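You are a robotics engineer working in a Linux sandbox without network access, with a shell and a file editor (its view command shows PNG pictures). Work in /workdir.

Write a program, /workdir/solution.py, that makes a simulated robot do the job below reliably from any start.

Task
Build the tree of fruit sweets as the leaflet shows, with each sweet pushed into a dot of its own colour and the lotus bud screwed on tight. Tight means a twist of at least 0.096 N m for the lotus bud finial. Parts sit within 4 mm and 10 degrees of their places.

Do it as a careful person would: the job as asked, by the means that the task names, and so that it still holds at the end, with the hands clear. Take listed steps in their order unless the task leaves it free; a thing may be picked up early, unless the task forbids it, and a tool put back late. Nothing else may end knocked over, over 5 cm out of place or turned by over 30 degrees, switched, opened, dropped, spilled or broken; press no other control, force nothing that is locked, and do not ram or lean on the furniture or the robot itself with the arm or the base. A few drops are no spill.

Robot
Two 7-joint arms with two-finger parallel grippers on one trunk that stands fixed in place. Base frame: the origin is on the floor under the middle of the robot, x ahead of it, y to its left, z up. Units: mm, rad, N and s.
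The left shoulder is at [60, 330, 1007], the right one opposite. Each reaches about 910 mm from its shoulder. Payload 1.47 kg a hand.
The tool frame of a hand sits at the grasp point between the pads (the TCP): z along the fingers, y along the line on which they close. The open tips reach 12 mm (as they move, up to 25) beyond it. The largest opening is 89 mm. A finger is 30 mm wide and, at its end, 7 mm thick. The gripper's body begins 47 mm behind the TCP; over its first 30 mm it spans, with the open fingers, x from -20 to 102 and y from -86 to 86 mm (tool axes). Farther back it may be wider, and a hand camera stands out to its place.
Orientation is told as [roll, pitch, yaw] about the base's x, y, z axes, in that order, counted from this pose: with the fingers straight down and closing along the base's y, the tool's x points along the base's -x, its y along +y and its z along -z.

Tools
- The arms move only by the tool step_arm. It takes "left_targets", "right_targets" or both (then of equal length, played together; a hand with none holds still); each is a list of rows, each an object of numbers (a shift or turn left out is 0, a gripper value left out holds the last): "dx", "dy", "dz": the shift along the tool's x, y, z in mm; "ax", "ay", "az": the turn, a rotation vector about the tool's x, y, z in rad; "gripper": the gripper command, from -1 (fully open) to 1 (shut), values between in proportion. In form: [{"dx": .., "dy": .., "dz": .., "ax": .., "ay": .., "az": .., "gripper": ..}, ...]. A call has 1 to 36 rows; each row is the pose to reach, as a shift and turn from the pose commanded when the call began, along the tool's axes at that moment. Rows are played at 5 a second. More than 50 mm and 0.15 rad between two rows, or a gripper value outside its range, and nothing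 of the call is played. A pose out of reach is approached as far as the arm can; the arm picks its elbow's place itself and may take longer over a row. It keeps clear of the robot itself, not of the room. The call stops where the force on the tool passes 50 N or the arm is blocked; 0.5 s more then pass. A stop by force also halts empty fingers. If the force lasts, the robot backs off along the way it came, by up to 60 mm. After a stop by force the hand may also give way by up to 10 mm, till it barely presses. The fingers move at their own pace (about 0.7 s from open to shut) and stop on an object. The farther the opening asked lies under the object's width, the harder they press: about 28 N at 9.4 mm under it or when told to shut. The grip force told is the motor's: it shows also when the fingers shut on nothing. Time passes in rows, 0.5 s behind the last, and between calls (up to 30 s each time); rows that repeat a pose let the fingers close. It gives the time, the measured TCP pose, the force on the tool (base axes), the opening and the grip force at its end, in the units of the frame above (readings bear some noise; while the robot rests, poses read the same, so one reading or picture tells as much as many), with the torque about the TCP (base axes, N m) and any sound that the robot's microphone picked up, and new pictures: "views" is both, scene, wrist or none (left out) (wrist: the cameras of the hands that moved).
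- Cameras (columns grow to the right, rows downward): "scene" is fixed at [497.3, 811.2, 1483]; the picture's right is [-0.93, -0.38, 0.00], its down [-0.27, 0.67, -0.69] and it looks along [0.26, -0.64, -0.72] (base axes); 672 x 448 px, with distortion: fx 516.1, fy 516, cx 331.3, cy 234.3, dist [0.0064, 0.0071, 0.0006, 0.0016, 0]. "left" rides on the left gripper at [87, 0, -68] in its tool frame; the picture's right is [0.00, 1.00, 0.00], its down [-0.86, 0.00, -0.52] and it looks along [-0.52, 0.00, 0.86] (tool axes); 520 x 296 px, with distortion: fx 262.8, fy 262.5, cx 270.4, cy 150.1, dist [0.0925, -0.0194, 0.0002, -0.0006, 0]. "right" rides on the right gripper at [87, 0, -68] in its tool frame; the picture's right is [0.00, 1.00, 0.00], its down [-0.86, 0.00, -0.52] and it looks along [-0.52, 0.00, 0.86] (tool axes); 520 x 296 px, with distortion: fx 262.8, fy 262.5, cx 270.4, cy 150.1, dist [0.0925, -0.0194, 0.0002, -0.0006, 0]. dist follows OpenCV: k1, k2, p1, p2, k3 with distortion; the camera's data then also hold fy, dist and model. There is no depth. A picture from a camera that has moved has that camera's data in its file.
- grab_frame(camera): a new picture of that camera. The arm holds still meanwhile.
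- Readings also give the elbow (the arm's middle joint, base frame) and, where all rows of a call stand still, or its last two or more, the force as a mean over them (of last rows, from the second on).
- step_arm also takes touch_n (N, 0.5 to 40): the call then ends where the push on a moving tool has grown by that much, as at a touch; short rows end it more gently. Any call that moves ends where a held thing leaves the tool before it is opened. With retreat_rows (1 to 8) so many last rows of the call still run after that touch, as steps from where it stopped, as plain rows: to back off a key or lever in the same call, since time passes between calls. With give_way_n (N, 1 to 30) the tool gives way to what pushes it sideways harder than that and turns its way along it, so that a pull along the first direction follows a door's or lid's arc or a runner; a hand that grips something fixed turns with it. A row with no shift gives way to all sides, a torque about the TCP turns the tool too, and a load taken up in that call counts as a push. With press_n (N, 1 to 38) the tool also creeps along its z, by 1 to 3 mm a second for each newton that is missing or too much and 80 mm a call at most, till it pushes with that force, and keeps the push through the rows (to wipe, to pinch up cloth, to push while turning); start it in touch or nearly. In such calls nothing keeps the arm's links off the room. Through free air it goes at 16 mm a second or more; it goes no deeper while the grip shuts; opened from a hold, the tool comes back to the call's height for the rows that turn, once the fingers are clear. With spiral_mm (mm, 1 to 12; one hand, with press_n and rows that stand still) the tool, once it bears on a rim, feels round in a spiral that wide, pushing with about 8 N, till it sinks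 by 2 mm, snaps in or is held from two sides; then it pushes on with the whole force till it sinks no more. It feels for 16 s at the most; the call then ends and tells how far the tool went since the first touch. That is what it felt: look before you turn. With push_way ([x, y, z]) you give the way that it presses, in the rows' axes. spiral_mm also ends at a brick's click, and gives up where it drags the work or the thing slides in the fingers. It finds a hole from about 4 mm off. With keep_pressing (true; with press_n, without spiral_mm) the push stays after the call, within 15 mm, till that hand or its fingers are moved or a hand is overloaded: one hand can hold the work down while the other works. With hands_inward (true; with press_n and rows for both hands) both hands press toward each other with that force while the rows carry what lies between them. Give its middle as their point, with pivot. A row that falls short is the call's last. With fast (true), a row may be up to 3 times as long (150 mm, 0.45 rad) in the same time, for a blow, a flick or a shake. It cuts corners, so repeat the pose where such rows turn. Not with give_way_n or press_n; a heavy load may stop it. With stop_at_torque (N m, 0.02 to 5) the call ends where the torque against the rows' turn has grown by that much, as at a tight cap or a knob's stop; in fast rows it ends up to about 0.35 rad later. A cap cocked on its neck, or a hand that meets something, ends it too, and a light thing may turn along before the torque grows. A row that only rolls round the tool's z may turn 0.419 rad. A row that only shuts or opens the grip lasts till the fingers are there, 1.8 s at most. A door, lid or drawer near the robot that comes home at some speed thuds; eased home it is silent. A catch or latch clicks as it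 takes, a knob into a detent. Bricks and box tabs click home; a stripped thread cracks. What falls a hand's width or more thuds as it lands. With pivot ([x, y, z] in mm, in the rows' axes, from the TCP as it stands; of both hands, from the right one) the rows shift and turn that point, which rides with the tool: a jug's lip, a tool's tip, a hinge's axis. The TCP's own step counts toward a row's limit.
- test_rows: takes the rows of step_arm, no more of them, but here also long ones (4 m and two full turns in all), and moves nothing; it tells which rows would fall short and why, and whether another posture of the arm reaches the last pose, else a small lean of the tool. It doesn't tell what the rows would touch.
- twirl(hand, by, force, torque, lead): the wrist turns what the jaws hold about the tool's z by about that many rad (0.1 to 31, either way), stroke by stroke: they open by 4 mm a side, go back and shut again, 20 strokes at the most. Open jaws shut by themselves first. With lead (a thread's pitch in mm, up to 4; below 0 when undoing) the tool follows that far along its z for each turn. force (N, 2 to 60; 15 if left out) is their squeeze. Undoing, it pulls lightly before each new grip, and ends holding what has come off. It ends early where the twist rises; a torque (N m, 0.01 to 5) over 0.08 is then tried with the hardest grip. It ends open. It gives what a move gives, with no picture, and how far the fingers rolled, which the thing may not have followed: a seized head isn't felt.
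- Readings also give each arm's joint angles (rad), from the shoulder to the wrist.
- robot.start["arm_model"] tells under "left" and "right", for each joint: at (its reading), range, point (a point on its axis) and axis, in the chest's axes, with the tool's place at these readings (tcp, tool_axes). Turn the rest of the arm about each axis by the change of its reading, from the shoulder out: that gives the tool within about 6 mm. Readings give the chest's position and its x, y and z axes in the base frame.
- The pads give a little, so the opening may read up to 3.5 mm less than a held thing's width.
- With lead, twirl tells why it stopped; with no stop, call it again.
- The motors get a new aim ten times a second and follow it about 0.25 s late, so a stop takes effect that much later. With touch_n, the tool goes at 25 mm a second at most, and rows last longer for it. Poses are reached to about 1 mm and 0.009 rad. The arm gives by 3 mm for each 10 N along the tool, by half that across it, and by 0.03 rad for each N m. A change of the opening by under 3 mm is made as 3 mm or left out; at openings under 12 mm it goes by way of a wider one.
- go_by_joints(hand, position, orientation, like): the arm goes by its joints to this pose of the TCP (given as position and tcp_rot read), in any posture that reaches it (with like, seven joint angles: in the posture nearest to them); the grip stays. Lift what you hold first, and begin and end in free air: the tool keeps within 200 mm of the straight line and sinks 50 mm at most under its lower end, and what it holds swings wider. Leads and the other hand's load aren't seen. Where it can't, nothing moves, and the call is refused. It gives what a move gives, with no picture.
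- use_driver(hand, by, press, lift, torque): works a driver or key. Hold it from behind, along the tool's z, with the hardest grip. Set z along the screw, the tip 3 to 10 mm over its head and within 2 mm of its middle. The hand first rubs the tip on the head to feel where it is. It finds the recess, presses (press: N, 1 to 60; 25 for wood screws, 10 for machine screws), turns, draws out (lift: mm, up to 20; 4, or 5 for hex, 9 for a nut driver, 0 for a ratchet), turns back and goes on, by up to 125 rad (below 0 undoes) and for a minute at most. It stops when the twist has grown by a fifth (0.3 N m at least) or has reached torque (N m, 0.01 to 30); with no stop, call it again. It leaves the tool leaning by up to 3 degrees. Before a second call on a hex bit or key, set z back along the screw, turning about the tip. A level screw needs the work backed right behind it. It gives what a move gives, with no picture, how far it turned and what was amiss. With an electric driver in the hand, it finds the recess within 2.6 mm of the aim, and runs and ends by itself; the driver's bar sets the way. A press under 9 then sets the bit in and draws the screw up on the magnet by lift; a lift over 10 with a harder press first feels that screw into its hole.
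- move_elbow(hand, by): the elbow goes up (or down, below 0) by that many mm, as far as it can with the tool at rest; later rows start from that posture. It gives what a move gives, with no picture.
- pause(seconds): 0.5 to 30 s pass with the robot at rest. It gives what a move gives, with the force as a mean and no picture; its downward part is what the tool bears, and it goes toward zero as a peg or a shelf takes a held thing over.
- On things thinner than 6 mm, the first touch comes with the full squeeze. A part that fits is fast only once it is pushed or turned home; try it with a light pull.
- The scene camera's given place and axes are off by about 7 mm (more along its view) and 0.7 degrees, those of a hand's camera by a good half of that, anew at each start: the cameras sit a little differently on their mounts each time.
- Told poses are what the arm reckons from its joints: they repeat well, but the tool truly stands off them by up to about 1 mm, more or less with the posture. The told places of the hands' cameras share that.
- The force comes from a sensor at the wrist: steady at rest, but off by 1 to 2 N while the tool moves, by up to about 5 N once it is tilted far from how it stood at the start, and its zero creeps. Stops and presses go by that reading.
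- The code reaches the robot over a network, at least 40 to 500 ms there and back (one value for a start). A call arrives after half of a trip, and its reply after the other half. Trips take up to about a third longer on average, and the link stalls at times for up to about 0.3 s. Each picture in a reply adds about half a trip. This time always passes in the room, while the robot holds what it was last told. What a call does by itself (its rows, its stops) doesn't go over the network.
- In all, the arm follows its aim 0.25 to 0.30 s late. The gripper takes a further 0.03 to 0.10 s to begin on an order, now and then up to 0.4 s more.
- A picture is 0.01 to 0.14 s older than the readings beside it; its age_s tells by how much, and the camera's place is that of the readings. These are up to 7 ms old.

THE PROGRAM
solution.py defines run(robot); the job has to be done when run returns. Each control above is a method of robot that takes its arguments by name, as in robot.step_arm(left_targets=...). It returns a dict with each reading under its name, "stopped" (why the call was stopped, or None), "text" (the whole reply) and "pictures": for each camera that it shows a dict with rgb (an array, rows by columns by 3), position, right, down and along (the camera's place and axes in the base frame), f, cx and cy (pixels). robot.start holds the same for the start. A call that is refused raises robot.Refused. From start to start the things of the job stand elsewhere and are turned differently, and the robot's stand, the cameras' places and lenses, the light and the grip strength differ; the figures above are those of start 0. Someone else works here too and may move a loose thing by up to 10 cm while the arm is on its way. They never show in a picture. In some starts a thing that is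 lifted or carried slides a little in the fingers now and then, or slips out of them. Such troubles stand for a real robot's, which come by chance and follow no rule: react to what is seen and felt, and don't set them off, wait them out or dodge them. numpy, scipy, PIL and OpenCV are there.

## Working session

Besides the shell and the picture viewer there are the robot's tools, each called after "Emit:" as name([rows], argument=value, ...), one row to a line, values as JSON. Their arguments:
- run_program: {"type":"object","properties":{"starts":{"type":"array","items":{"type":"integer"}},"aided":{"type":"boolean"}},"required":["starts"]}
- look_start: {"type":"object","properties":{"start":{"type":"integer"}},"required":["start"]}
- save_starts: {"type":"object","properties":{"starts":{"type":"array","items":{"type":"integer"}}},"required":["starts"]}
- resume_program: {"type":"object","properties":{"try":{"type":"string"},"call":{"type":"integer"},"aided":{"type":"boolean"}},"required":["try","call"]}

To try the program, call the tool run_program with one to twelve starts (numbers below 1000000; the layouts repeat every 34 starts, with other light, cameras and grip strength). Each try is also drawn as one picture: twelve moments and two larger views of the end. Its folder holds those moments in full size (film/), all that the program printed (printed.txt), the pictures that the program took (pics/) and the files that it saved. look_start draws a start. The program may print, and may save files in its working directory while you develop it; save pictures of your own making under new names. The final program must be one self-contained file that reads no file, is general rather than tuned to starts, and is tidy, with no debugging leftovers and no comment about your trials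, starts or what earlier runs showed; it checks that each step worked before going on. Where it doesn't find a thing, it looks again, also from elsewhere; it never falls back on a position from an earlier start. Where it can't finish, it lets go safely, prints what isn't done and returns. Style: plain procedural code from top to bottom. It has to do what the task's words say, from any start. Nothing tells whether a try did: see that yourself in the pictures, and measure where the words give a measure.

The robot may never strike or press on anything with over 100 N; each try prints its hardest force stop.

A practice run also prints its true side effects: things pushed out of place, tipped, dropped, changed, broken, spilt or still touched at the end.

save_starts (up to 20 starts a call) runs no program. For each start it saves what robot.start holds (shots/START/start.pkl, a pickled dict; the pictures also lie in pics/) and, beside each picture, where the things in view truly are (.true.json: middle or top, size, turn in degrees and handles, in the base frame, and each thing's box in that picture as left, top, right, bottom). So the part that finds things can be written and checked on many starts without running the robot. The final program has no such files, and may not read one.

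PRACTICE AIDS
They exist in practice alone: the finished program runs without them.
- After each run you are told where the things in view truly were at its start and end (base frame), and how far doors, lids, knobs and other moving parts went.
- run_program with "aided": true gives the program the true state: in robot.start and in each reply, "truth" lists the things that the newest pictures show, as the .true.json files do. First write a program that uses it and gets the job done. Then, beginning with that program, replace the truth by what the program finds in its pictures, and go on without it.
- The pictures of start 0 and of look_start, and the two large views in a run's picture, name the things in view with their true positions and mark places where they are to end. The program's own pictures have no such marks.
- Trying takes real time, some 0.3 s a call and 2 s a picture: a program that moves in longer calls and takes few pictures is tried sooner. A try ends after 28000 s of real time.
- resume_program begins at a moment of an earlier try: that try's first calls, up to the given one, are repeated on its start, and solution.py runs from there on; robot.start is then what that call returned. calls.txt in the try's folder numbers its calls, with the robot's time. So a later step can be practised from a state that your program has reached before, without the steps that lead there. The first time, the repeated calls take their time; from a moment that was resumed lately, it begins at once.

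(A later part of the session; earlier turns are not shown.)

Emit:
run_program(starts=[438,446,447,448,449,450,451,452], aided=true)

```text
start 438: the program ran to its end; ended at 1199 s after 453 calls; force stops 0; side effects: none; picture: runs/026_start438/film.png
truly, at the start (base frame, mm): gold pedestal middle [767.0, 173.0, 752.0], turned -68.0 degrees; large leaf tier middle [782.0, 388.0, 756.0], turned -87.0 degrees; mango sweet middle [627.0, -56.0, 751.0], turned -98.0 degrees; chilli sweet middle [665.0, -106.0, 754.0], turned -98.0 degrees; mango sweet middle [571.0, -137.0, 751.0], turned -98.0 degrees; chilli sweet middle [615.0, -144.0, 754.0], turned -98.0 degrees; mango sweet middle [584.0, -50.0, 751.0], turned -98.0 degrees; chilli sweet middle [652.0, -193.0, 754.0], turned -98.0 degrees; medium leaf tier middle [824.0, -68.0, 757.0], turned -62.0 degrees; orange sweet middle [634.0, -13.0, 746.0], turned -98.0 degrees; mangosteen sweet middle [671.0, -63.0, 747.0], turned -98.0 degrees; orange sweet middle [609.0, -187.0, 746.0], turned -98.0 degrees; mangosteen sweet middle [578.0, -94.0, 747.0], turned -98.0 degrees; orange sweet middle [677.0, -19.0, 746.0], turned -98.0 degrees; mangosteen sweet middle [565.0, -181.0, 747.0], turned -98.0 degrees; small leaf tier middle [588.0, 333.0, 756.0], turned -94.0 degrees
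truly, at the end (base frame, mm): gold pedestal middle [594.0, 174.0, 752.0], turned -61.0 degrees; large leaf tier middle [594.0, 174.0, 808.0], turned -64.0 degrees; mango sweet middle [668.0, 210.0, 796.0], turned -92.0 degrees; chilli sweet middle [662.0, 128.0, 799.0], turned -95.0 degrees; mango sweet middle [589.0, 92.0, 797.0], turned -107.0 degrees; chilli sweet middle [600.0, 255.0, 799.0], turned -89.0 degrees; mango sweet middle [526.0, 219.0, 797.0], turned -55.0 degrees; chilli sweet middle [521.0, 138.0, 800.0], turned -62.0 degrees; medium leaf tier middle [594.0, 174.0, 868.0], turned -67.0 degrees; orange sweet middle [625.0, 216.0, 851.0], turned -50.0 degrees; mangosteen sweet middle [563.0, 132.0, 852.0], turned -87.0 degrees; orange sweet middle [542.0, 180.0, 851.0], turned -90.0 degrees; mangosteen sweet middle [646.0, 168.0, 852.0], turned -89.0 degrees; orange sweet middle [616.0, 126.0, 851.0], turned -70.0 degrees; small leaf tier middle [594.0, 174.0, 928.0], turned -68.0 degrees; rose apple sweet middle [589.0, 141.0, 914.0], turned -36.0 degrees
Done: the tree is built and the bud is tight.
real 3961 calls 453

start 446: the program ran to its end; ended at 1172 s after 538 calls; force stops 0; side effects: none; picture: runs/026_start446/film.png
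truly, at the start (base frame, mm): gold pedestal middle [742.0, 151.0, 752.0], turned -93.0 degrees; large leaf tier middle [778.0, 362.0, 756.0], turned -94.0 degrees; mango sweet middle [604.0, -108.0, 751.0], turned -85.0 degrees; chilli sweet middle [651.0, -148.0, 754.0], turned -85.0 degrees; mango sweet middle [568.0, -200.0, 751.0], turned -85.0 degrees; chilli sweet middle [612.0, -195.0, 754.0], turned -85.0 degrees; mango sweet middle [560.0, -112.0, 751.0], turned -85.0 degrees; chilli sweet middle [660.0, -235.0, 754.0], turned -85.0 degrees; medium leaf tier middle [804.0, -48.0, 757.0], turned -97.0 degrees; orange sweet middle [599.0, -64.0, 746.0], turned -85.0 degrees; mangosteen sweet middle [647.0, -104.0, 747.0], turned -85.0 degrees; orange sweet middle [616.0, -239.0, 746.0], turned -85.0 degrees; mangosteen sweet middle [564.0, -156.0, 747.0], turned -85.0 degrees; orange sweet middle [643.0, -60.0, 746.0], turned -85.0 degrees; mangosteen sweet middle [572.0, -243.0, 747.0], turned -85.0 degrees; small leaf tier middle [600.0, 346.0, 756.0], turned -88.0 degrees
truly, at the end (base frame, mm): large leaf tier middle [584.0, 107.0, 808.0], turned -94.0 degrees; mango sweet middle [549.0, 181.0, 797.0], turned -44.0 degrees; chilli sweet middle [503.0, 113.0, 800.0], turned -64.0 degrees; mango sweet middle [539.0, 39.0, 797.0], turned -58.0 degrees; chilli sweet middle [631.0, 175.0, 799.0], turned -75.0 degrees; mango sweet middle [666.0, 101.0, 796.0], turned -69.0 degrees; chilli sweet middle [620.0, 33.0, 799.0], turned -65.0 degrees; medium leaf tier middle [584.0, 107.0, 868.0], turned -97.0 degrees; orange sweet middle [633.0, 128.0, 851.0], turned -45.0 degrees; mangosteen sweet middle [626.0, 75.0, 852.0], turned -72.0 degrees; orange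 sweet middle [578.0, 55.0, 851.0], turned -41.0 degrees; mangosteen sweet middle [591.0, 159.0, 852.0], turned -127.0 degrees; orange sweet middle [542.0, 139.0, 851.0], turned -77.0 degrees; mangosteen sweet middle [536.0, 87.0, 852.0], turned -68.0 degrees; small leaf tier middle [584.0, 107.0, 928.0], turned -97.0 degrees; rose apple sweet middle [564.0, 80.0, 914.0], turned -51.0 degrees
Done: the tree is built and the bud is tight.
real 3922 calls 538

start 447: the program ran to its end; ended at 1087 s after 420 calls; force stops 0; side effects: none; picture: runs/026_start447/film.png
truly, at the start (base frame, mm): gold pedestal middle [714.0, 140.0, 752.0], turned -54.0 degrees; large leaf tier middle [790.0, 363.0, 756.0], turned -91.0 degrees; mango sweet middle [617.0, -48.0, 751.0], turned -83.0 degrees; chilli sweet middle [666.0, -86.0, 754.0], turned -83.0 degrees; mango sweet middle [585.0, -141.0, 751.0], turned -83.0 degrees; chilli sweet middle [628.0, -135.0, 754.0], turned -83.0 degrees; mango sweet middle [574.0, -53.0, 751.0], turned -83.0 degrees; chilli sweet middle [677.0, -173.0, 754.0], turned -83.0 degrees; medium leaf tier middle [794.0, -121.0, 757.0], turned -85.0 degrees; orange sweet middle [612.0, -4.0, 746.0], turned -83.0 degrees; mangosteen sweet middle [661.0, -42.0, 747.0], turned -83.0 degrees; orange sweet middle [634.0, -179.0, 746.0], turned -83.0 degrees; mangosteen sweet middle [579.0, -97.0, 747.0], turned -83.0 degrees; orange sweet middle [655.0, 1.0, 746.0], turned -83.0 degrees; mangosteen sweet middle [590.0, -184.0, 747.0], turned -83.0 degrees; small leaf tier middle [601.0, 340.0, 756.0], turned -103.0 degrees
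truly, at the end (base frame, mm): large leaf tier middle [596.0, 165.0, 808.0], turned -173.0 degrees; mango sweet middle [606.0, 84.0, 796.0], turned -119.0 degrees; chilli sweet middle [671.0, 133.0, 799.0], turned -41.0 degrees; chilli sweet middle [586.0, 246.0, 800.0], turned -12.0 degrees; mango sweet middle [662.0, 214.0, 797.0], turned -26.0 degrees; medium leaf tier middle [596.0, 165.0, 868.0], turned -56.0 degrees; orange sweet middle [619.0, 212.0, 851.0], turned -18.0 degrees; mangosteen sweet middle [567.0, 208.0, 852.0], turned -63.0 degrees; mangosteen sweet middle [649.0, 169.0, 852.0], turned -49.0 degrees; orange sweet middle [626.0, 122.0, 851.0], turned -64.0 degrees; mangosteen sweet middle [574.0, 108.0, 861.0], turned -42.0 degrees; small leaf tier middle [596.0, 165.0, 928.0], turned -176.0 degrees; rose apple sweet middle [599.0, 131.0, 914.0], turned 49.0 degrees; rose apple sweet middle [624.0, 183.0, 914.0], turned -25.0 degrees; rose apple sweet middle [566.0, 179.0, 914.0], turned -69.0 degrees; lotus bud finial middle [596.0, 165.0, 976.0], turned -107.0 degrees
Done: the tree is built and the bud is tight.
real 3653 calls 420

start 448: the program ran to its end; ended at 1114 s after 468 calls; force stops 0; side effects: none; picture: runs/026_start448/film.png
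truly, at the start (base frame, mm): gold pedestal middle [745.0, 166.0, 752.0], turned -91.0 degrees; large leaf tier middle [794.0, 403.0, 757.0], turned -101.0 degrees; mango sweet middle [605.0, -83.0, 751.0], turned -87.0 degrees; chilli sweet middle [652.0, -124.0, 754.0], turned -87.0 degrees; mango sweet middle [566.0, -173.0, 751.0], turned -87.0 degrees; chilli sweet middle [610.0, -171.0, 754.0], turned -87.0 degrees; mango sweet middle [561.0, -85.0, 751.0], turned -87.0 degrees; chilli sweet middle [656.0, -212.0, 754.0], turned -87.0 degrees; medium leaf tier middle [785.0, -111.0, 757.0], turned -99.0 degrees; orange sweet middle [603.0, -39.0, 746.0], turned -87.0 degrees; mangosteen sweet middle [649.0, -81.0, 747.0], turned -87.0 degrees; orange sweet middle [612.0, -215.0, 746.0], turned -87.0 degrees; mangosteen sweet middle [564.0, -129.0, 747.0], turned -87.0 degrees; orange sweet middle [647.0, -37.0, 746.0], turned -87.0 degrees; mangosteen sweet middle [568.0, -217.0, 747.0], turned -87.0 degrees; small leaf tier middle [593.0, 335.0, 756.0], turned -75.0 degrees
truly, at the end (base frame, mm): gold pedestal middle [591.0, 122.0, 752.0], turned -88.0 degrees; large leaf tier middle [591.0, 122.0, 808.0], turned -91.0 degrees; mango sweet middle [551.0, 193.0, 796.0], turned -114.0 degrees; mango sweet middle [549.0, 52.0, 797.0], turned -114.0 degrees; chilli sweet middle [633.0, 192.0, 799.0], turned -81.0 degrees; mango sweet middle [673.0, 120.0, 796.0], turned -33.0 degrees; chilli sweet middle [630.0, 50.0, 799.0], turned -70.0 degrees; medium leaf tier middle [591.0, 122.0, 868.0], turned -94.0 degrees; orange sweet middle [638.0, 145.0, 851.0], turned -59.0 degrees; mangosteen sweet middle [635.0, 93.0, 852.0], turned -74.0 degrees; orange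 sweet middle [587.0, 69.0, 851.0], turned -44.0 degrees; mangosteen sweet middle [594.0, 174.0, 852.0], turned -111.0 degrees; orange sweet middle [547.0, 151.0, 851.0], turned -97.0 degrees; mangosteen sweet middle [543.0, 99.0, 852.0], turned -75.0 degrees; small leaf tier middle [590.0, 122.0, 928.0], turned -94.0 degrees; rose apple sweet middle [571.0, 94.0, 914.0], turned -53.0 degrees
Done: the tree is built and the bud is tight.
real 3456 calls 468

start 449: the program ran to its end; ended at 1010 s after 404 calls; force stops 0; side effects: none; picture: runs/026_start449/film.png
truly, at the start (base frame, mm): gold pedestal middle [753.0, 176.0, 752.0], turned -87.0 degrees; large leaf tier middle [795.0, 387.0, 756.0], turned -93.0 degrees; mango sweet middle [600.0, -73.0, 751.0], turned -93.0 degrees; chilli sweet middle [642.0, -119.0, 754.0], turned -93.0 degrees; mango sweet middle [552.0, -159.0, 751.0], turned -93.0 degrees; chilli sweet middle [596.0, -161.0, 754.0], turned -93.0 degrees; mango sweet middle [556.0, -71.0, 751.0], turned -93.0 degrees; chilli sweet middle [638.0, -206.0, 754.0], turned -93.0 degrees; medium leaf tier middle [812.0, -41.0, 757.0], turned -96.0 degrees; orange sweet middle [602.0, -29.0, 746.0], turned -93.0 degrees; mangosteen sweet middle [644.0, -75.0, 747.0], turned -93.0 degrees; orange sweet middle [594.0, -204.0, 746.0], turned -93.0 degrees; mangosteen sweet middle [554.0, -115.0, 747.0], turned -93.0 degrees; orange sweet middle [646.0, -31.0, 746.0], turned -93.0 degrees; mangosteen sweet middle [550.0, -202.0, 747.0], turned -93.0 degrees; small leaf tier middle [593.0, 328.0, 756.0], turned -106.0 degrees
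truly, at the end (base frame, mm): gold pedestal middle [578.0, 144.0, 752.0], turned -86.0 degrees; large leaf tier middle [578.0, 144.0, 808.0], turned -89.0 degrees; mango sweet middle [539.0, 73.0, 797.0], turned -52.0 degrees; chilli sweet middle [496.0, 142.0, 800.0], turned -57.0 degrees; mango sweet middle [660.0, 147.0, 796.0], turned -58.0 degrees; chilli sweet middle [617.0, 216.0, 799.0], turned -88.0 degrees; mango sweet middle [535.0, 214.0, 797.0], turned -27.0 degrees; chilli sweet middle [620.0, 74.0, 799.0], turned -70.0 degrees; medium leaf tier middle [578.0, 144.0, 868.0], turned -92.0 degrees; orange sweet middle [624.0, 169.0, 851.0], turned -76.0 degrees; mangosteen sweet middle [622.0, 117.0, 852.0], turned -66.0 degrees; orange sweet middle [576.0, 92.0, 851.0], turned -48.0 degrees; mangosteen sweet middle [579.0, 197.0, 852.0], turned -110.0 degrees; orange sweet middle [533.0, 172.0, 851.0], turned -84.0 degrees; mangosteen sweet middle [531.0, 119.0, 852.0], turned -67.0 degrees; small leaf tier middle [578.0, 145.0, 928.0], turned -92.0 degrees
Done: the tree is built and the bud is tight.
real 3385 calls 404

start 450: the program ran to its end; ended at 896 s after 386 calls; force stops 0; side effects: none; picture: runs/026_start450/film.png
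truly, at the start (base frame, mm): gold pedestal middle [703.0, 128.0, 752.0], turned -61.0 degrees; large leaf tier middle [783.0, 409.0, 756.0], turned -89.0 degrees; mango sweet middle [612.0, -75.0, 751.0], turned -82.0 degrees; chilli sweet middle [662.0, -112.0, 754.0], turned -82.0 degrees; mango sweet middle [581.0, -168.0, 751.0], turned -82.0 degrees; chilli sweet middle [625.0, -162.0, 754.0], turned -82.0 degrees; mango sweet middle [569.0, -81.0, 751.0], turned -82.0 degrees; chilli sweet middle [675.0, -199.0, 754.0], turned -82.0 degrees; medium leaf tier middle [813.0, -111.0, 757.0], turned -88.0 degrees; orange sweet middle [606.0, -31.0, 746.0], turned -82.0 degrees; mangosteen sweet middle [656.0, -68.0, 747.0], turned -82.0 degrees; orange sweet middle [631.0, -205.0, 746.0], turned -82.0 degrees; mangosteen sweet middle [575.0, -124.0, 747.0], turned -82.0 degrees; orange sweet middle [649.0, -25.0, 746.0], turned -82.0 degrees; mangosteen sweet middle [588.0, -212.0, 747.0], turned -82.0 degrees; small leaf tier middle [600.0, 304.0, 756.0], turned -76.0 degrees
truly, at the end (base frame, mm): gold pedestal middle [609.0, 142.0, 752.0], turned -59.0 degrees; large leaf tier middle [609.0, 142.0, 808.0], turned -62.0 degrees; mango sweet middle [540.0, 184.0, 797.0], turned -66.0 degrees; chilli sweet middle [612.0, 224.0, 799.0], turned -42.0 degrees; mango sweet middle [607.0, 60.0, 797.0], turned -59.0 degrees; chilli sweet middle [679.0, 99.0, 799.0], turned -84.0 degrees; mango sweet middle [682.0, 180.0, 796.0], turned -27.0 degrees; chilli sweet middle [537.0, 103.0, 800.0], turned -56.0 degrees; medium leaf tier middle [609.0, 142.0, 868.0], turned -65.0 degrees; orange sweet middle [639.0, 185.0, 851.0], turned -44.0 degrees; orange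 sweet middle [556.0, 146.0, 851.0], turned -74.0 degrees; mangosteen sweet middle [662.0, 137.0, 852.0], turned -75.0 degrees; orange sweet middle [632.0, 94.0, 851.0], turned -73.0 degrees; mangosteen sweet middle [579.0, 99.0, 852.0], turned -45.0 degrees; small leaf tier middle [610.0, 142.0, 928.0], turned -64.0 degrees; rose apple sweet middle [607.0, 108.0, 914.0], turned -16.0 degrees
Done: the tree is built and the bud is tight.
real 3008 calls 386

start 451: the program ran to its end; ended at 1324 s after 503 calls; force stops 0; side effects: chup sweet on the floor; picture: runs/026_start451/film.png
truly, at the start (base frame, mm): gold pedestal middle [753.0, 191.0, 752.0], turned -109.0 degrees; large leaf tier middle [768.0, 446.0, 756.0], turned -89.0 degrees; mango sweet middle [605.0, -36.0, 751.0], turned -95.0 degrees; chilli sweet middle [645.0, -83.0, 754.0], turned -95.0 degrees; mango sweet middle [554.0, -120.0, 751.0], turned -95.0 degrees; chilli sweet middle [598.0, -124.0, 754.0], turned -95.0 degrees; mango sweet middle [561.0, -32.0, 751.0], turned -95.0 degrees; chilli sweet middle [638.0, -171.0, 754.0], turned -95.0 degrees; medium leaf tier middle [779.0, -7.0, 757.0], turned -104.0 degrees; orange sweet middle [608.0, 8.0, 746.0], turned -95.0 degrees; mangosteen sweet middle [649.0, -39.0, 747.0], turned -95.0 degrees; orange sweet middle [595.0, -167.0, 746.0], turned -95.0 degrees; mangosteen sweet middle [558.0, -76.0, 747.0], turned -95.0 degrees; orange sweet middle [652.0, 5.0, 746.0], turned -95.0 degrees; mangosteen sweet middle [551.0, -164.0, 747.0], turned -95.0 degrees; small leaf tier middle [597.0, 248.0, 756.0], turned -96.0 degrees
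truly, at the end (base frame, mm): gold pedestal middle [578.0, 182.0, 752.0], turned -109.0 degrees; large leaf tier middle [578.0, 182.0, 808.0], turned -112.0 degrees; mango sweet middle [513.0, 132.0, 797.0], turned -44.0 degrees; chilli sweet middle [589.0, 101.0, 799.0], turned -63.0 degrees; mango sweet middle [566.0, 263.0, 797.0], turned -44.0 degrees; chilli sweet middle [642.0, 233.0, 799.0], turned -84.0 degrees; mango sweet middle [653.0, 151.0, 796.0], turned -66.0 degrees; chilli sweet middle [502.0, 213.0, 800.0], turned -60.0 degrees; medium leaf tier middle [578.0, 182.0, 868.0], turned -115.0 degrees; orange sweet middle [630.0, 187.0, 851.0], turned -83.0 degrees; mangosteen sweet middle [608.0, 139.0, 852.0], turned -85.0 degrees; orange sweet middle [556.0, 135.0, 851.0], turned -71.0 degrees; mangosteen sweet middle [600.0, 230.0, 852.0], turned -16.0 degrees; orange sweet middle [547.0, 225.0, 851.0], turned -71.0 degrees; mangosteen sweet middle [525.0, 178.0, 852.0], turned -71.0 degrees; small leaf tier middle [578.0, 183.0, 928.0], turned -115.0 degrees
Done: the tree is built and the bud is tight.
real 3956 calls 503

start 452: the program ran to its end; ended at 1175 s after 506 calls; force stops 0; side effects: none; picture: runs/026_start452/film.png
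truly, at the start (base frame, mm): gold pedestal middle [714.0, 170.0, 752.0], turned -55.0 degrees; large leaf tier middle [791.0, 440.0, 756.0], turned -90.0 degrees; mango sweet middle [616.0, -103.0, 751.0], turned -92.0 degrees; chilli sweet middle [658.0, -148.0, 754.0], turned -92.0 degrees; mango sweet middle [569.0, -189.0, 751.0], turned -92.0 degrees; chilli sweet middle [613.0, -191.0, 754.0], turned -92.0 degrees; mango sweet middle [572.0, -101.0, 751.0], turned -92.0 degrees; chilli sweet middle [655.0, -236.0, 754.0], turned -92.0 degrees; medium leaf tier middle [835.0, -34.0, 757.0], turned -67.0 degrees; orange sweet middle [617.0, -59.0, 746.0], turned -92.0 degrees; mangosteen sweet middle [660.0, -104.0, 747.0], turned -92.0 degrees; orange sweet middle [611.0, -235.0, 746.0], turned -92.0 degrees; mangosteen sweet middle [570.0, -145.0, 747.0], turned -92.0 degrees; orange sweet middle [661.0, -60.0, 746.0], turned -92.0 degrees; mangosteen sweet middle [567.0, -233.0, 747.0], turned -92.0 degrees; small leaf tier middle [591.0, 344.0, 756.0], turned -96.0 degrees
truly, at the end (base frame, mm): large leaf tier middle [602.0, 122.0, 808.0], turned -170.0 degrees; mango sweet middle [526.0, 150.0, 797.0], turned -47.0 degrees; chilli sweet middle [589.0, 203.0, 800.0], turned -68.0 degrees; mango sweet middle [616.0, 41.0, 796.0], turned -62.0 degrees; chilli sweet middle [539.0, 70.0, 799.0], turned -69.0 degrees; mango sweet middle [665.0, 174.0, 797.0], turned -62.0 degrees; chilli sweet middle [680.0, 93.0, 799.0], turned -70.0 degrees; medium leaf tier middle [602.0, 122.0, 868.0], turned -53.0 degrees; orange sweet middle [623.0, 170.0, 851.0], turned -17.0 degrees; mangosteen sweet middle [571.0, 164.0, 852.0], turned -91.0 degrees; orange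 sweet middle [550.0, 116.0, 851.0], turned -68.0 degrees; mangosteen sweet middle [655.0, 128.0, 852.0], turned -72.0 degrees; orange sweet middle [714.0, 233.0, 738.0], turned -134.0 degrees; mangosteen sweet middle [582.0, 74.0, 852.0], turned -74.0 degrees; small leaf tier middle [603.0, 122.0, 928.0], turned -173.0 degrees; rose apple sweet middle [571.0, 136.0, 914.0], turned -122.0 degrees
!  the orange has fallen out of sight
Done: the tree is built and the bud is tight.
real 3597 calls 506
```

```bash
cd /workdir && cat dev/wrap.py | head -120; cat dev/lp.py; for s in 447; do grep -n -i "INJECT\|recover\|find_fallen\|fit_loose\|stands_in\|hole_cover\|plant" runs/026_start$s/dev.txt | head -80; done
```

```text
# ---- development wrapper
import pickle, time, traceback, copy
np.set_printoptions(suppress=True, precision=1, linewidth=220)
LOG = []
DEV = SimpleNamespace(job=None, t0=time.time(), n=0, drop=False, fits=[])
def _truth(r):
    return r.get('truth') or []
def _state(j):
    return None if j is None else copy.deepcopy(dict(things=j.things, sweets=j.sweets, mounts=j.mounts, tree=j.tree, layout=getattr(j, 'layout', None), whites=j.whites,
        holding=j.holding and SimpleNamespace(**{k: v for k, v in vars(j.holding).items() if k != 'view'})))
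class Spy:
    def __init__(s, robot): s.r = robot; s.start = robot.start; s.Refused = robot.Refused; LOG.append(('start', {}, robot.start, None))
    def __getattr__(s, name):
        def call(**kw):
            j = DEV.job
            r = getattr(s.r, name)(**kw); DEV.n += 1
            LOG.append((name, kw, r, _state(j)))
            if name != 'grab_frame':
                h = kw.get('hand') or ('left' if 'left_targets' in kw else 'right')
                rows = kw.get(h + '_targets', [])
                print(f"  #{DEV.n} {r['time']:.1f} {h[0]} {len(rows)}", np.array(r[h + '_position']), np.degrees(r[h + '_tcp_rot']), 'F', r[h + '_force'], 'T', r[h + '_ft_torque'][2], 'w', r[h + '_gripper_width'], r[h + '_grasp_force'], 'touch' if 'touch_n' in kw else '', (r['stopped'] or '')[:90], *[l[:150] for l in r['text'].split('\n') if l.startswith(('sound', 'heard', 'micro', 'note', 'fingers rolled')) or 'out of reach' in l])
            else:
                print(f"  #{DEV.n} look", kw['camera'], *[f"[{t['name']} {t['centre']} yaw {t['yaw']} tilt {t['tilt']} foot {t['foot_top_z'][0]}]" for t in _truth(r) if t['tilt'] > 1 or j is not None and j.holding is not None and np.linalg.norm(np.array(t['centre']) - tool_pose(j, j.holding.hand)[0]) < 36])
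            return r
        return call
def _trace(name, after=None):
    f = globals()[name]
    def g(job, *a, **k):
        DEV.job = job; t0 = time.process_time()
        print(f'> {name}', *[x for x in a if isinstance(x, (str, tuple))], f'real {time.time() - DEV.t0:.0f}')
        out = f(job, *a, **k)
        DEV.cpu = time.process_time() - t0
        if after: after(job, out, *a)
        return out
    globals()[name] = g
def _cmp(job, name):
    T = _truth(LOG[-1][2]); p = job.things.get(name)
    if p is None: return ''
    if name == 'block':
        e = [np.array(min(T, key=lambda t: distance(t['centre'], position_of(job, s)))['centre'][:2]) - position_of(job, s)[:2] for s in job.sweets if s[0] == 'block' and T]
        e = [x for x in e if np.hypot(*x) < 15]
        return f'{p[:3]} {np.degrees(p[3]):.1f} err {-np.mean(e, 0) if e else None}'
    t = [t for t in T if name.split()[0] in t['name']]
    return f'{p[:3]} {np.degrees(p[3]):.1f}' + (f" err {p[:2] - t[0]['centre'][:2]} {(np.degrees(p[3]) - t[0]['yaw'] - 30) % 120 - 60:.1f} foot {t[0]['foot_top_z'][0]}" if t else '')
def _fit(job, out, views, kind, near):
    u = out[2].apply(UP); DEV.fits.append((DEV.n, kind, near))
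    print(f'  = fit {kind} {out[0]:.2f} near', near, 'foot', out[1], f'way {np.degrees(np.arctan2(u[1], u[0])):.0f} lean {np.degrees(np.arccos(np.clip(u[2], -1, 1))):.0f} cpu {DEV.cpu:.1f}')
def _pf(job, p, *a):
    print('  = plan', f'cost {p.cost:.1f} cpu {DEV.cpu:.1f}', p.cost < np.inf and f'{p.hand} pick {np.degrees(p.pick):.0f} tilt {np.degrees(p.tilt - p.lean):.0f} put {np.degrees(p.put):.0f} tilt {np.degrees(p.tilt):.0f} bite {p.bite:.1f} hold {p.hold} open {p.opening} to {p.dot} {p.target}')
for _n in ('survey', 'stand_pedestal', 'stack_tier', 'screw_bud', 'move_aside', 'approach_peg', 'find_fallen', 'put_away', 'set_down'):
    _trace(_n)
_trace('recover', lambda job, out, plan: print('  = recovered', plan.kind))
_trace('plant', lambda job, out, plan, dot: print('  = planted', out, plan.kind))
_trace('fit_loose', _fit)
_trace('plan_fallen', _pf)
_trace('calibrate', lambda job, out, hand: print('  mount', job.mounts[hand] * [1, 1, 1, 1e3, 1e3, 1e3]))
_trace('measured_in', lambda job, out, view, name: print('  =', out, _cmp(job, name)))
_trace('locate', lambda job, out, name, *a: print('  located', name, job.things[name]))
_trace('settle', lambda job, out, plan, *a: print('  = settle', out, plan.kind, plan.hand, f'tilt {np.degrees(plan.tilt):.0f}'))
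_run = run
def run(robot):
    import sys, re
    out, sys.stdout = sys.stdout, open('dev.txt', 'w', buffering=1)
    try: _run(Spy(robot))
    except Exception: traceback.print_exc(file=sys.stdout)
    finally:
        print('real', round(time.time() - DEV.t0), 'calls', DEV.n); pickle.dump(LOG, open('log.pkl', 'wb')); pickle.dump(DEV.fits, open('fits.pkl', 'wb'))
        sys.stdout = out
        print(*[l[:110] for l in open('dev.txt').read().split('\n') if re.match('Done|Not|real|Trace|\\w+Error|\\w*Refused|! ', l)][:12], sep='\n')
# usage: lp.py out scale cols run:i,j,k ...
import pickle,sys,numpy as np,cv2
out,scale,cols=sys.argv[1],float(sys.argv[2]),int(sys.argv[3]); ims=[]
for a in sys.argv[4:]:
    run,idx=a.split(':'); L=pickle.load(open(f'/workdir/runs/{run}/log.pkl','rb'))
    for i in map(int,idx.split(',')):
        for c,p in L[i][2]['pictures'].items():
            im=cv2.resize(p['rgb'][...,::-1],None,fx=scale*520/p['rgb'].shape[1],fy=scale*296/p['rgb'].shape[0],interpolation=cv2.INTER_CUBIC).copy()
            cv2.putText(im,f'{run} {i} {c}',(3,12),0,0.42,(0,255,255),1); ims.append(im)
while len(ims)%cols: ims.append(ims[0]*0)
cv2.imwrite(out,np.vstack([np.hstack(ims[k:k+cols]) for k in range(0,len(ims),cols)]))
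77:INJECT large tier 18.0
105:> plant ('large tier', 2) real 288
119:  = planted True yellow
127:> plant ('large tier', 3) real 369
137:INJECT red 12.8
140:  = planted False red
141:> recover real 432
142:> find_fallen red real 432
157:> fit_loose red real 473
159:  = recovered red
167:> plant ('large tier', 1) real 500
180:  = planted True red
188:> plant ('large tier', 4) real 573
202:  = planted True yellow
210:> plant ('large tier', 0) real 665
219:INJECT yellow 4.1
222:  = planted False yellow
223:> recover real 724
224:> find_fallen yellow real 724
247:> fit_loose yellow real 782
249:  = recovered yellow
259:> plant ('large tier', 5) real 827
273:  = planted True red
303:> plant ('medium tier', 0) real 1056
317:  = planted True orange
325:> plant ('medium tier', 5) real 1185
335:INJECT purple 6.0
338:  = planted False purple
339:> recover real 1258
340:> find_fallen purple real 1258
353:> fit_loose purple real 1309
355:  = recovered purple
363:> plant ('medium tier', 1) real 1342
377:  = planted True purple
385:> plant ('medium tier', 4) real 1457
399:  = planted True orange
409:> plant ('medium tier', 2) real 1594
419:INJECT orange 6.1
422:  = planted False orange
423:> recover real 1681
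424:> find_fallen orange real 1681
447:> fit_loose orange real 1770
449:  = recovered orange
459:> plant ('medium tier', 3) real 1816
483:  = planted True purple
513:> plant ('small tier', 1) real 2158
536:  = planted True pink
544:> plant ('small tier', 2) real 2316
561:  = planted True pink
569:> plant ('small tier', 0) real 2436
580:INJECT pink 12.5
583:  = planted False pink
584:> recover real 2511
585:> find_fallen pink real 2511
604:> fit_loose pink real 2554
606:  = recovered pink
```

```bash
cd /workdir && sed -n 325,362p runs/026_start447/dev.txt | cut -c1-330; echo ......; sed -n 385,400p runs/026_start447/dev.txt | cut -c1-330; echo; sed -n 459,512p runs/026_start447/dev.txt | cut -c1-300
```

```text
> plant ('medium tier', 5) real 1185
  #207 438.6 l 4 [579.4 -97.2 789.5] [  0.1   0.  149.3] F [-0.5, -0.5, 0.5] T 0.0 w 24.4 28.4  
  #208 444.0 l 23 [614.6  38.3 876.9] [ -0.2   0.  157.1] F [-0.3, -0.7, 0.4] T 0.0 w 24.4 28.1  
  #209 449.2 l 22 [649.6 174.5 934.2] [  0.   -0.1 165. ] F [-0.4, -0.6, 0.5] T 0.0 w 24.4 28.3  
  #210 look left [mangosteen sweet [650.0, 174.0, 913.0] yaw -67.0 tilt 0 foot 893.0]
> measured_in medium tier real 1230
  = True [596.7 164.7 832. ] 38.3 err [ 0.7 -0.3] 0.3 foot 832.0
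  #211 451.1 l 3 [649.2 172.5 907.9] [  0.   -0.1 165. ] F [-0.5, -0.4, 0.5] T -0.01 w 24.4 27.7  
  #212 455.0 l 15 [648.6 172.2 880.4] [  0.   -0.1 165. ] F [-0.5, -0.5, 0.5] T 0.0 w 24.4 27.8 touch 
  #213 456.2 l 1 [648.6 172.1 880.7] [  0.   -0.1 165.5] F [-0.4, -0.6, 0.8] T 0.0 w 34.0 0.0  
INJECT purple 6.0
  #214 457.2 l 1 [648.6 172.1 880.6] [  0.   -0.1 165.5] F [-0.4, -0.5, 0.6] T 0.0 w 34.0 0.1  
  #215 458.8 l 4 [647.9 171.4 940.6] [  0.    0.2 165. ] F [-0.6, -0.5, 0.6] T 0.0 w 34.0 0.1  
  = planted False purple
> recover real 1258
> find_fallen purple real 1258
  #216 461.2 l 7 [628.  176.7 952.1] [  0.1  25.9 165.1] F [-1.2, -1.2, 0.1] T 0.09 w 88.4 0.0  
  #217 look left
> measured_in medium tier real 1265
  = True [596.7 164.8 832. ] 38.3 err [ 0.7 -0.2] 0.3 foot 832.0
  #218 465.4 l 14 [673.1 215.2 915.2] [  -0.2    5.8 -120.5] F [-0.6, -0.2, 0.4] T 0.0 w 88.4 0.0  
  #219 look left
  #220 469.4 l 14 [608.3 177.7 969. ] [  0.1  25.8 164.6] F [-1.2, -1.3, 0.4] T 0.1 w 88.4 0.1  
  #221 look left
  #222 473.0 l 12 [641.5 179.  972.2] [   0.1    5.9 -121. ] F [-0.5, -0.3, 0.4] T -0.01 w 88.4 0.0  
  #223 look left
  #224 478.7 l 22 [636.5 159.4 972.2] [ 0.   5.6 90.1] F [-0.3, -0.7, 0.4] T 0.0 w 88.4 0.0  
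  #225 look left
> fit_loose purple real 1309
  = fit purple 0.32 near [636. 170. 858.] foot [655.7 176.9 866.8] way -149 lean 134 cpu 1.8
  = recovered purple
  #226 484.9 l 12 [661.8 -42.8 830.2] [ -0.1   4.5 139.6] F [-0.5, -0.6, 0.6] T 0.01 w 35.2 0.1  
  #227 look left
> measured_in block real 1327
  = True [623.3 -91.5 720. ] 7.8 err [0.7 0.1]
  #228 486.7 l 3 [661.  -42.3 808.6] [ -0.1   4.5 139.6] F [-0.5, -0.8, 0.5] T 0.01 w 35.2 0.1  
  #229 489.4 l 9 [661.8 -43.  770.6] [  0.2   4.8 139.6] F [-0.5, -0.8, 0.5] T 0.01 w 35.2 0.0 touch 
  #230 490.8 l 1 [661.8 -43.  770.8] [  0.2   4.8 139.7] F [-0.6, -0.8, 0.6] T 0.02 w 24.4 27.8  
......
> plant ('medium tier', 4) real 1457
  #245 524.1 l 4 [656.5   0.6 789. ] [  0.1  -0.1 151.1] F [-0.4, -0.8, 0.4] T 0.0 w 22.4 27.5  
  #246 529.5 l 23 [633.6 103.4 918.2] [  0.3  -0.1 158.6] F [-0.5, -0.7, 0.3] T 0.0 w 22.4 27.5  
  #247 531.8 l 7 [628.8 123.9 933.9] [ -0.1   0.2 159.9] F [-0.6, -0.4, 0.5] T 0.01 w 22.4 27.8  
  #248 look left [orange sweet [627.0, 124.0, 911.0] yaw -74.0 tilt 0 foot 893.0]
> measured_in medium tier real 1493
  = True [597.3 164.7 832. ] 40.9 err [ 0.3 -0.3] -0.1 foot 832.0
> settle real 1493
  #249 533.7 l 3 [632.  125.5 907.9] [ -0.1   0.2 159.9] F [-0.5, -0.7, 0.6] T 0.01 w 22.4 27.9  
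  #250 539.0 l 23 [632.5 124.8 872.4] [  0.1   0.2 160.4] F [-0.2, -1.2, 2.6] T 0.01 w 22.4 27.7 touch stopped in row 22 (left hand): the force on the tool changed by as much as was asked; the 
  = settle True orange left tilt 0
  #251 540.2 l 1 [630.9 124.9 872.5] [  0.1   0.1 160.4] F [-0.3, -1.9, 3.2] T 0.02 w 34.8 0.0  
  #252 541.8 l 4 [631.1 125.4 932.2] [  0.1   0.1 160.4] F [-0.6, -0.6, 0.7] T 0.0 w 34.8 0.1  
  #253 look left
  = planted True orange
  #254 546.2 l 14 [ 460.9  530.6 1048.3] [ -0.2   0.  160.3] F [-0.3, -0.6, 0.6] T -0.01 w 34.8 0.1  

> plant ('medium tier', 3) real 1816
  #291 631.8 r 4 [ 588.8 -183.   790.5] [  -0.1    4.5 -164.6] F [0.3, -0.1, -0.8] T 0.0 w 24.4 28.0  
  #292 637.2 r 23 [583.   15.4 860.4] [   0.2    4.7 -148.1] F [0.3, 0.2, -0.9] T 0.0 w 24.4 28.2  
  #293 641.6 r 18 [579.4 116.3 933.9] [   0.     4.6 -139.3] F [0.4, 0.0, -0.5] T 0.01 w 24.4 28.3  
  #294 look right [mangosteen sweet [581.0, 117.0, 911.0] yaw -58.0 tilt 0 foot 892.0]
> measured_in medium tier real 1860
  = True [595.5 165.4 832. ] 41.4 err [-1.5  0.4] 0.4 foot 832.0
> settle real 1860
  #295 643.5 r 3 [579.2 115.7 909.3] [   0.     4.7 -139.4] F [0.3, 0.1, -0.6] T 0.0 w 24.4 28.4  
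  #296 647.2 r 23 [579.  115.8 888.3] [   0.     4.6 -139.3] F [-0.5, -0.5, 0.4] T 0.0 w 24.4 27.9 touch stopped in row 14 (right hand): the force on the tool changed by as much as was asked; the
  #297 648.4 r 2 [578.8 115.6 891.2] [   0.     4.7 -139.3] F [0.5, 0.0, -0.6] T 0.0 w 24.4 27.5  
  #298 650.0 r 4 [578.9 115.9 905.9] [   0.     4.6 -139.3] F [0.5, 0.1, -0.8] T 0.01 w 24.4 28.2  
  #299 651.2 r 2 [576.2 108.3 906.6] [   0.     4.7 -139.3] F [0.4, 0.1, -0.6] T 0.01 w 24.4 27.7  
  #300 656.1 r 23 [576.6 109.1 887.7] [   0.     4.7 -139.3] F [0.3, 0.1, 0.3] T 0.01 w 24.4 27.8 touch stopped in row 20 (right hand): the force on the tool changed by as much as was asked; the
  #301 657.3 r 2 [576.7 109.  890.7] [   0.     4.7 -139.3] F [0.3, 0.0, -0.8] T 0.0 w 24.4 28.4  
  #302 658.5 r 2 [577.1 107.9 890.6] [   0.     4.7 -139.4] F [0.5, 0.0, -0.6] T 0.0 w 24.4 28.2  
  #303 661.0 r 22 [576.2 107.6 885.8] [  -0.1    4.6 -139.3] F [0.4, 0.0, 0.4] T 0.01 w 24.4 27.8 touch stopped in row 9 (right hand): the force on the tool changed by as much as was asked; the 
  #304 662.3 r 2 [576.2 108.4 888.9] [   0.4    4.5 -139.8] F [0.3, 0.2, 0.3] T 0.01 w 24.4 27.6  
  #305 663.5 r 2 [576.5 108.3 890. ] [   0.     4.7 -139.4] F [0.6, -0.3, 0.6] T 0.0 w 24.4 27.8  
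  #306 667.5 r 21 [576.5 107.9 874.8] [  -0.1    4.4 -139.3] F [-0.2, -0.5, 0.2] T 0.01 w 24.4 28.1 touch stopped in row 16 (right hand): the force on the tool changed by as much as was asked; the
  = settle True purple right tilt 5
  #307 668.8 r 1 [576.4 108.8 874.7] [  -0.1    4.4 -139.3] F [0.5, -0.1, -0.5] T 0.01 w 35.2 0.1  
  #308 670.4 r 4 [576.6 108.8 934.3] [  -0.1    4.4 -139.3] F [0.4, 0.0, -0.4] T 0.0 w 35.2 0.1  
  #309 look right [mangosteen sweet [579.0, 107.0, 861.0] yaw -37.0 tilt 90 foot 845.0]
  = planted True purple
> stack_tier small tier real 2005
  #310 675.5 r 18 [ 456.3 -529.  1047.9] [  -0.1   -0.1 -139.5] F [0.3, 0.0, -0.8] T -0.01 w 35.2 0.0  
  #311 677.9 r 0 [ 460.2 -530.  1046.7] [  0.   -0.1 153.5] F [0.2, 0.2, -0.5] T 0.0 w 35.2 0.0  
  #312 680.9 l 11 [598.7 340.2 835.6] [  -0.2   -0.1 -170.1] F [-0.6, -0.6, 0.8] T 0.0 w 46.8 0.2  
  #313 look left [mangosteen sweet [579.0, 107.0, 861.0] yaw -37.0 tilt 90 foot 845.0]
> measured_in small tier real 2030
  = True [601.8 340.6 720. ] -12.3 err [0.8 0.6] 0.7 foot 720.0
  #314 682.8 l 3 [602.  340.4 813.7] [   0.     0.  -170.3] F [-0.9, -0.5, 0.4] T 0.0 w 46.8 0.1  
  #315 685.8 l 11 [601.7 340.1 765.7] [   0.     0.  -170.3] F [-0.6, -0.8, 0.9] T 0.0 w 46.8 0.1 touch 
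  #316 687.2 l 1 [601.7 340.1 765.9] [   0.     0.  -170.3] F [-0.5, -0.8, 0.9] T 0.0 w 24.8 28.0  
  #317 688.8 l 4 [601.4 339.9 786.1] [   0.     0.  -170.3] F [-1.1, -0.8, -0.2] T -0.01 w 24.8 28.2  
  #318 694.3 l 23 [598.9 253.3 968.3] [  0.3   0.1 156.6] F [-0.8, -0.5, 0.0] T -0.01 w 24.8 27.7  
  #319 697.3 l 11 [ 594.6  165.3 1007.3] [  0.   -0.1 123.5] F [-0.6, -0.5, -0.2] T 0.01 w 24.8 27.6  
> settle real 2076
  #320 698.9 l 4 [595.4 165.7 970.7] [  0.   -0.1 123.5] F [-0.8, -0.8, 0.0] T 0.0 w 24.8 27.8  
  #321 704.1 l 22 [596.2 165.4 937.7] [ -0.2   0.  123.6] F [-3.4, 1.3, 12.6] T 0.0 w 24.8 28.3 touch 
  = settle True small tier left tilt 0
  #322 706.0 l 1 [596.1 165.4 937.8] [ -0.3   0.1 123.5] F [-0.6, -0.8, 0.7] T 0.0 w 46.8 0.2  
  #323 707.6 l 4 [595.4 165.7 998.9] [  0.2   0.  123.6] F [-0.8, -0.9, 0.4] T 0.0 w 46.8 0.0  
  #324 look left [mangosteen sweet [579.0, 107.0, 861.0] yaw -36.0 tilt 90 foot 845.0]
> measured_in small tier real 2127
  = True [596.4 165.6 892. ] -78.8 err [ 0.4 -0.4] 0.2 foot 892.0
  #325 712.8 l 12 [568.5  -8.2 826.6] [  0.    0.1 146.3] F [-0.8, -0.7, 0.5] T 0.0 w 32.8 0.1  
  #326 look left [mangosteen sweet [579.0, 107.0, 861.0] yaw -36.0 tilt 90 foot 845.0]
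> measured_in block real 2142
  = True [621.6 -91.8 720. ] 6.0 err None
  #327 714.7 l 3 [568.3  -8.7 806.6] [  0.    0.1 146.3] F [-0.8, -0.9, 0.7] T 0.01 w 32.8 0.0  
  #328 717.3 l 9 [568.6  -9.  768.7] [  0.    0.1 146.3] F [-0.8, -0.7, 0.8] T 0.0 w 32.8 0.0 touch 
  #329 718.5 l 1 [568.5  -9.1 768.8] [  0.    0.1 146.3] F [-0.6, -0.9, 0.8] T 0.01 w 22.4 27.6  
```

```bash
cd /workdir && grep -n "INJECT\|recover\|= fit\|= plan \|= planted\|^! " runs/026_start451/dev.txt | cut -c1-250; echo;  grep -n "INJECT\|recover\|= fit\|= plan \|= planted\|^! " runs/026_start452/dev.txt | cut -c1-250
```

```text
129:INJECT red 4.1
132:  = planted False red
133:> recover real 434
150:  = fit red 0.26 near [630. 212. 783.] foot [642.7 236.3 787. ] way 0 lean 0 cpu 1.5
151:  = recovered red
173:  = planted True yellow
190:INJECT yellow 8.5
193:  = planted False yellow
194:> recover real 665
211:  = fit yellow 0.24 near [648. 140. 798.] foot [655.8 152.4 787. ] way 0 lean 0 cpu 1.9
212:  = recovered yellow
236:  = planted True red
257:  = planted True red
278:  = planted True yellow
331:  = planted True purple
353:  = planted True orange
371:INJECT orange 17.5
374:  = planted False orange
375:> recover real 1568
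392:  = fit orange 0.35 near [546. 212. 858.] foot [543.  217.8 866.3] way 66 lean 134 cpu 1.9
393:  = recovered orange
411:INJECT purple 4.1
414:  = planted False purple
415:> recover real 1745
438:  = fit purple 0.22 near [600. 212. 798.] foot [598.5 231.  847. ] way 0 lean 0 cpu 1.7
447:  = fit purple 0.23 near [636. 278. 731.] foot [590.5 231.  853.5] way -1 lean 62 cpu 1.8
477:  = recovered purple
499:  = planted True purple
523:  = planted True orange
540:INJECT small tier 7.9
563:INJECT pink 18.2
566:  = planted False pink
567:> recover real 2422
580:  = fit pink 0.26 near [594. 218. 918.] foot [585.8 219.3 907. ] way 0 lean 0 cpu 1.8
591:  = fit pink 0.23 near [576. 170. 858.] foot [566.1 190.6 720. ] way 0 lean 0 cpu 1.7
599:  = fit pink 0.36 near [564. 194. 903.] foot [580.  215.5 907. ] way 0 lean 0 cpu 1.5
616:  = fit pink 0.34 near [564. 200. 858.] foot [582.2 217.  907. ] way 0 lean 0 cpu 1.7
641:  = recovered pink
673:  = planted True pink
702:  = planted True pink

88:INJECT large tier 16.9
130:  = planted True yellow
154:  = planted True red
176:  = planted True red
194:INJECT yellow 14.0
197:  = planted False yellow
198:> recover real 608
223:  = fit yellow 0.40 near [624.  56. 798.] foot [621.   41.9 787. ] way 0 lean 0 cpu 1.8
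224:  = recovered yellow
247:  = planted True yellow
264:INJECT red 7.7
267:  = planted False red
268:> recover real 846
289:  = fit red 0.31 near [534.  56. 798.] foot [541.4  62.3 787. ] way 0 lean 0 cpu 1.4
290:  = recovered red
336:  = planted True purple
359:  = planted True orange
377:INJECT orange 6.5
380:  = planted False orange
381:> recover real 1393
403:  = fit orange 0.23 near [654. 152. 798.] foot [617.5 171.3 847. ] way 0 lean 0 cpu 1.6
418:  = fit orange 0.43 near [624.  74. 858.] foot [634.8  72.3 866.3] way 83 lean 134 cpu 1.9
426:  = plan cost 7.6 cpu 1.0 left pick 98 tilt -0 put 6 tilt -0 bite 10.0 hold [ 0.   0.  14.9] open 36 to None [712. 232. 721.]
449:  = fit orange 0.40 near [720. 230. 731.] foot [717.6 231.7 739.3] way 178 lean 134 cpu 2.1
465:  = fit orange 0.34 near [744. 212. 731.] foot [718.6 230.1 739.3] way -180 lean 134 cpu 1.9
496:!  the orange has fallen out of sight
518:  = planted True purple
542:  = planted True purple
564:  = planted True orange
581:INJECT small tier 17.0
608:  = planted True pink
639:  = planted True pink
659:INJECT pink 19.0
662:  = planted False pink
663:> recover real 2584
704:  = recovered pink
```

```bash
cd /workdir && python dev/lp.py v/a.png 1.7 2 026_start447:294,309,313,324; sed -n 409,458p runs/026_start447/dev.txt | cut -c1-260
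```

```text
> plant ('medium tier', 2) real 1594
  #261 559.4 r 4 [ 633.6 -178.6  790.5] [  -0.1    4.5 -165.2] F [0.0, -0.1, -0.7] T 0.01 w 22.4 27.9  
  #262 565.0 r 23 [571.   60.5 900.4] [  -0.1    4.5 -143.7] F [-0.1, 0.0, -0.7] T 0.01 w 22.4 28.3  
  #263 569.0 r 16 [547.1 155.8 934.5] [   0.     4.5 -135.2] F [0.4, 0.1, -0.6] T 0.01 w 22.4 27.4  
  #264 look right [orange sweet [547.0, 155.0, 911.0] yaw -53.0 tilt 0 foot 893.0]
> measured_in medium tier real 1642
  = True [595.8 165.7 832. ] 42.0 err [-0.2  0.7] 0.0 foot 832.0
  #265 570.9 r 3 [544.4 155.3 909.4] [   0.     4.5 -135.2] F [0.3, -0.1, -0.7] T 0.0 w 22.4 27.3  
  #266 574.7 r 15 [545.4 155.1 881.2] [   0.     4.5 -135.2] F [-0.1, 0.1, -0.6] T 0.01 w 22.4 27.6 touch 
  #267 576.0 r 1 [545.4 155.1 881.4] [   0.     4.5 -135.2] F [0.0, -0.1, -0.5] T 0.01 w 34.0 0.1  
INJECT orange 6.1
  #268 577.0 r 1 [545.4 155.1 881.4] [   0.     4.5 -135.2] F [0.2, 0.0, -0.4] T 0.01 w 34.0 0.1  
  #269 578.6 r 4 [545.3 155.  941.4] [   0.     4.5 -135.2] F [0.3, 0.0, -0.5] T 0.01 w 34.0 0.0  
  = planted False orange
> recover real 1681
> find_fallen orange real 1681
  #270 583.2 r 19 [ 461.8 -530.5 1046.1] [   0.     0.2 -135.2] F [0.2, 0.3, -0.7] T 0.0 w 34.0 0.1  
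  #271 585.6 r 0 [ 460.4 -529.9 1046.8] [  0.    0.1 153.5] F [0.0, 0.0, -0.8] T -0.01 w 34.0 0.1  
  #272 588.9 l 12 [525.  161.5 926.6] [ -0.1  26.  160.1] F [-1.5, -1.5, 0.1] T 0.12 w 88.8 0.0  
  #273 look left
> measured_in medium tier real 1709
  = True [597.3 165.  832. ] 41.3 err [0.3 0. ] 0.3 foot 832.0
  #274 593.0 l 14 [573.7 195.3 949. ] [   0.1    5.7 -125.5] F [-0.5, -1.0, 0.5] T 0.0 w 88.8 0.0  
  #275 look left
> measured_in medium tier real 1720
  = True [597.1 165.7 832. ] 41.4 err [0.1 0.7] 0.4 foot 832.0
> measured_in block real 1720
  = True [624.2 -90.5 720. ] 7.4 err [1.9 0.5]
  #276 599.0 l 23 [540.8 105.3 927.1] [ 0.1  5.9 85.5] F [-0.2, -0.7, 0.4] T 0.0 w 88.8 0.0  
  #277 look left
> measured_in medium tier real 1736
  = True [596.6 164.9 832. ] 41.2 err [-0.4 -0.1] 0.2 foot 832.0
  #278 603.0 l 14 [524.7 173.  967.8] [ -0.1  25.8 161.4] F [-1.5, -1.4, -0.1] T 0.12 w 88.8 0.1  
  #279 look left
  #280 606.7 l 12 [558.  172.9 971.9] [   0.     5.6 -124.2] F [-0.7, -0.6, 0.5] T -0.01 w 88.8 0.1  
  #281 look left
  #282 612.1 l 21 [551.8 153.1 971.5] [-0.2  5.5 86.9] F [-0.4, -0.7, 0.5] T 0.0 w 88.8 0.1  
  #283 look left
> fit_loose orange real 1770
  = fit orange 0.31 near [552. 164. 858.] foot [539.5 146.7 853.3] way 54 lean 62 cpu 1.8
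  = recovered orange
  #284 617.5 l 10 [ 460.2  530.6 1046.4] [ 0.2  0.1 91.9] F [-0.3, -0.4, 0.5] T -0.01 w 88.8 0.1  
  #285 620.8 l 0 [ 460.2  530.  1047.1] [   0.     0.2 -153.4] F [-0.3, -0.6, 0.8] T 0.0 w 88.8 0.0  
  #286 624.4 r 14 [ 591.7 -183.3  830.6] [  -0.1    4.4 -164.6] F [0.2, 0.1, -0.6] T 0.0 w 34.0 0.1  
  #287 look right
> measured_in block real 1800
  = True [622.  -91.2 720. ] 6.0 err [-2.6  0.6]
  #288 626.3 r 3 [ 587.7 -182.9  808.6] [  -0.1    4.5 -164.6] F [0.5, 0.2, -0.8] T 0.0 w 34.0 0.1  
  #289 628.9 r 9 [ 588.1 -182.9  770.3] [  -0.1    4.5 -164.6] F [0.2, -0.1, -0.5] T 0.01 w 34.0 0.1 touch 
  #290 630.1 r 1 [ 588.2 -183.2  770.6] [  -0.1    4.5 -164.6] F [0.4, -0.7, -0.2] T 0.0 w 24.4 28.0  
```

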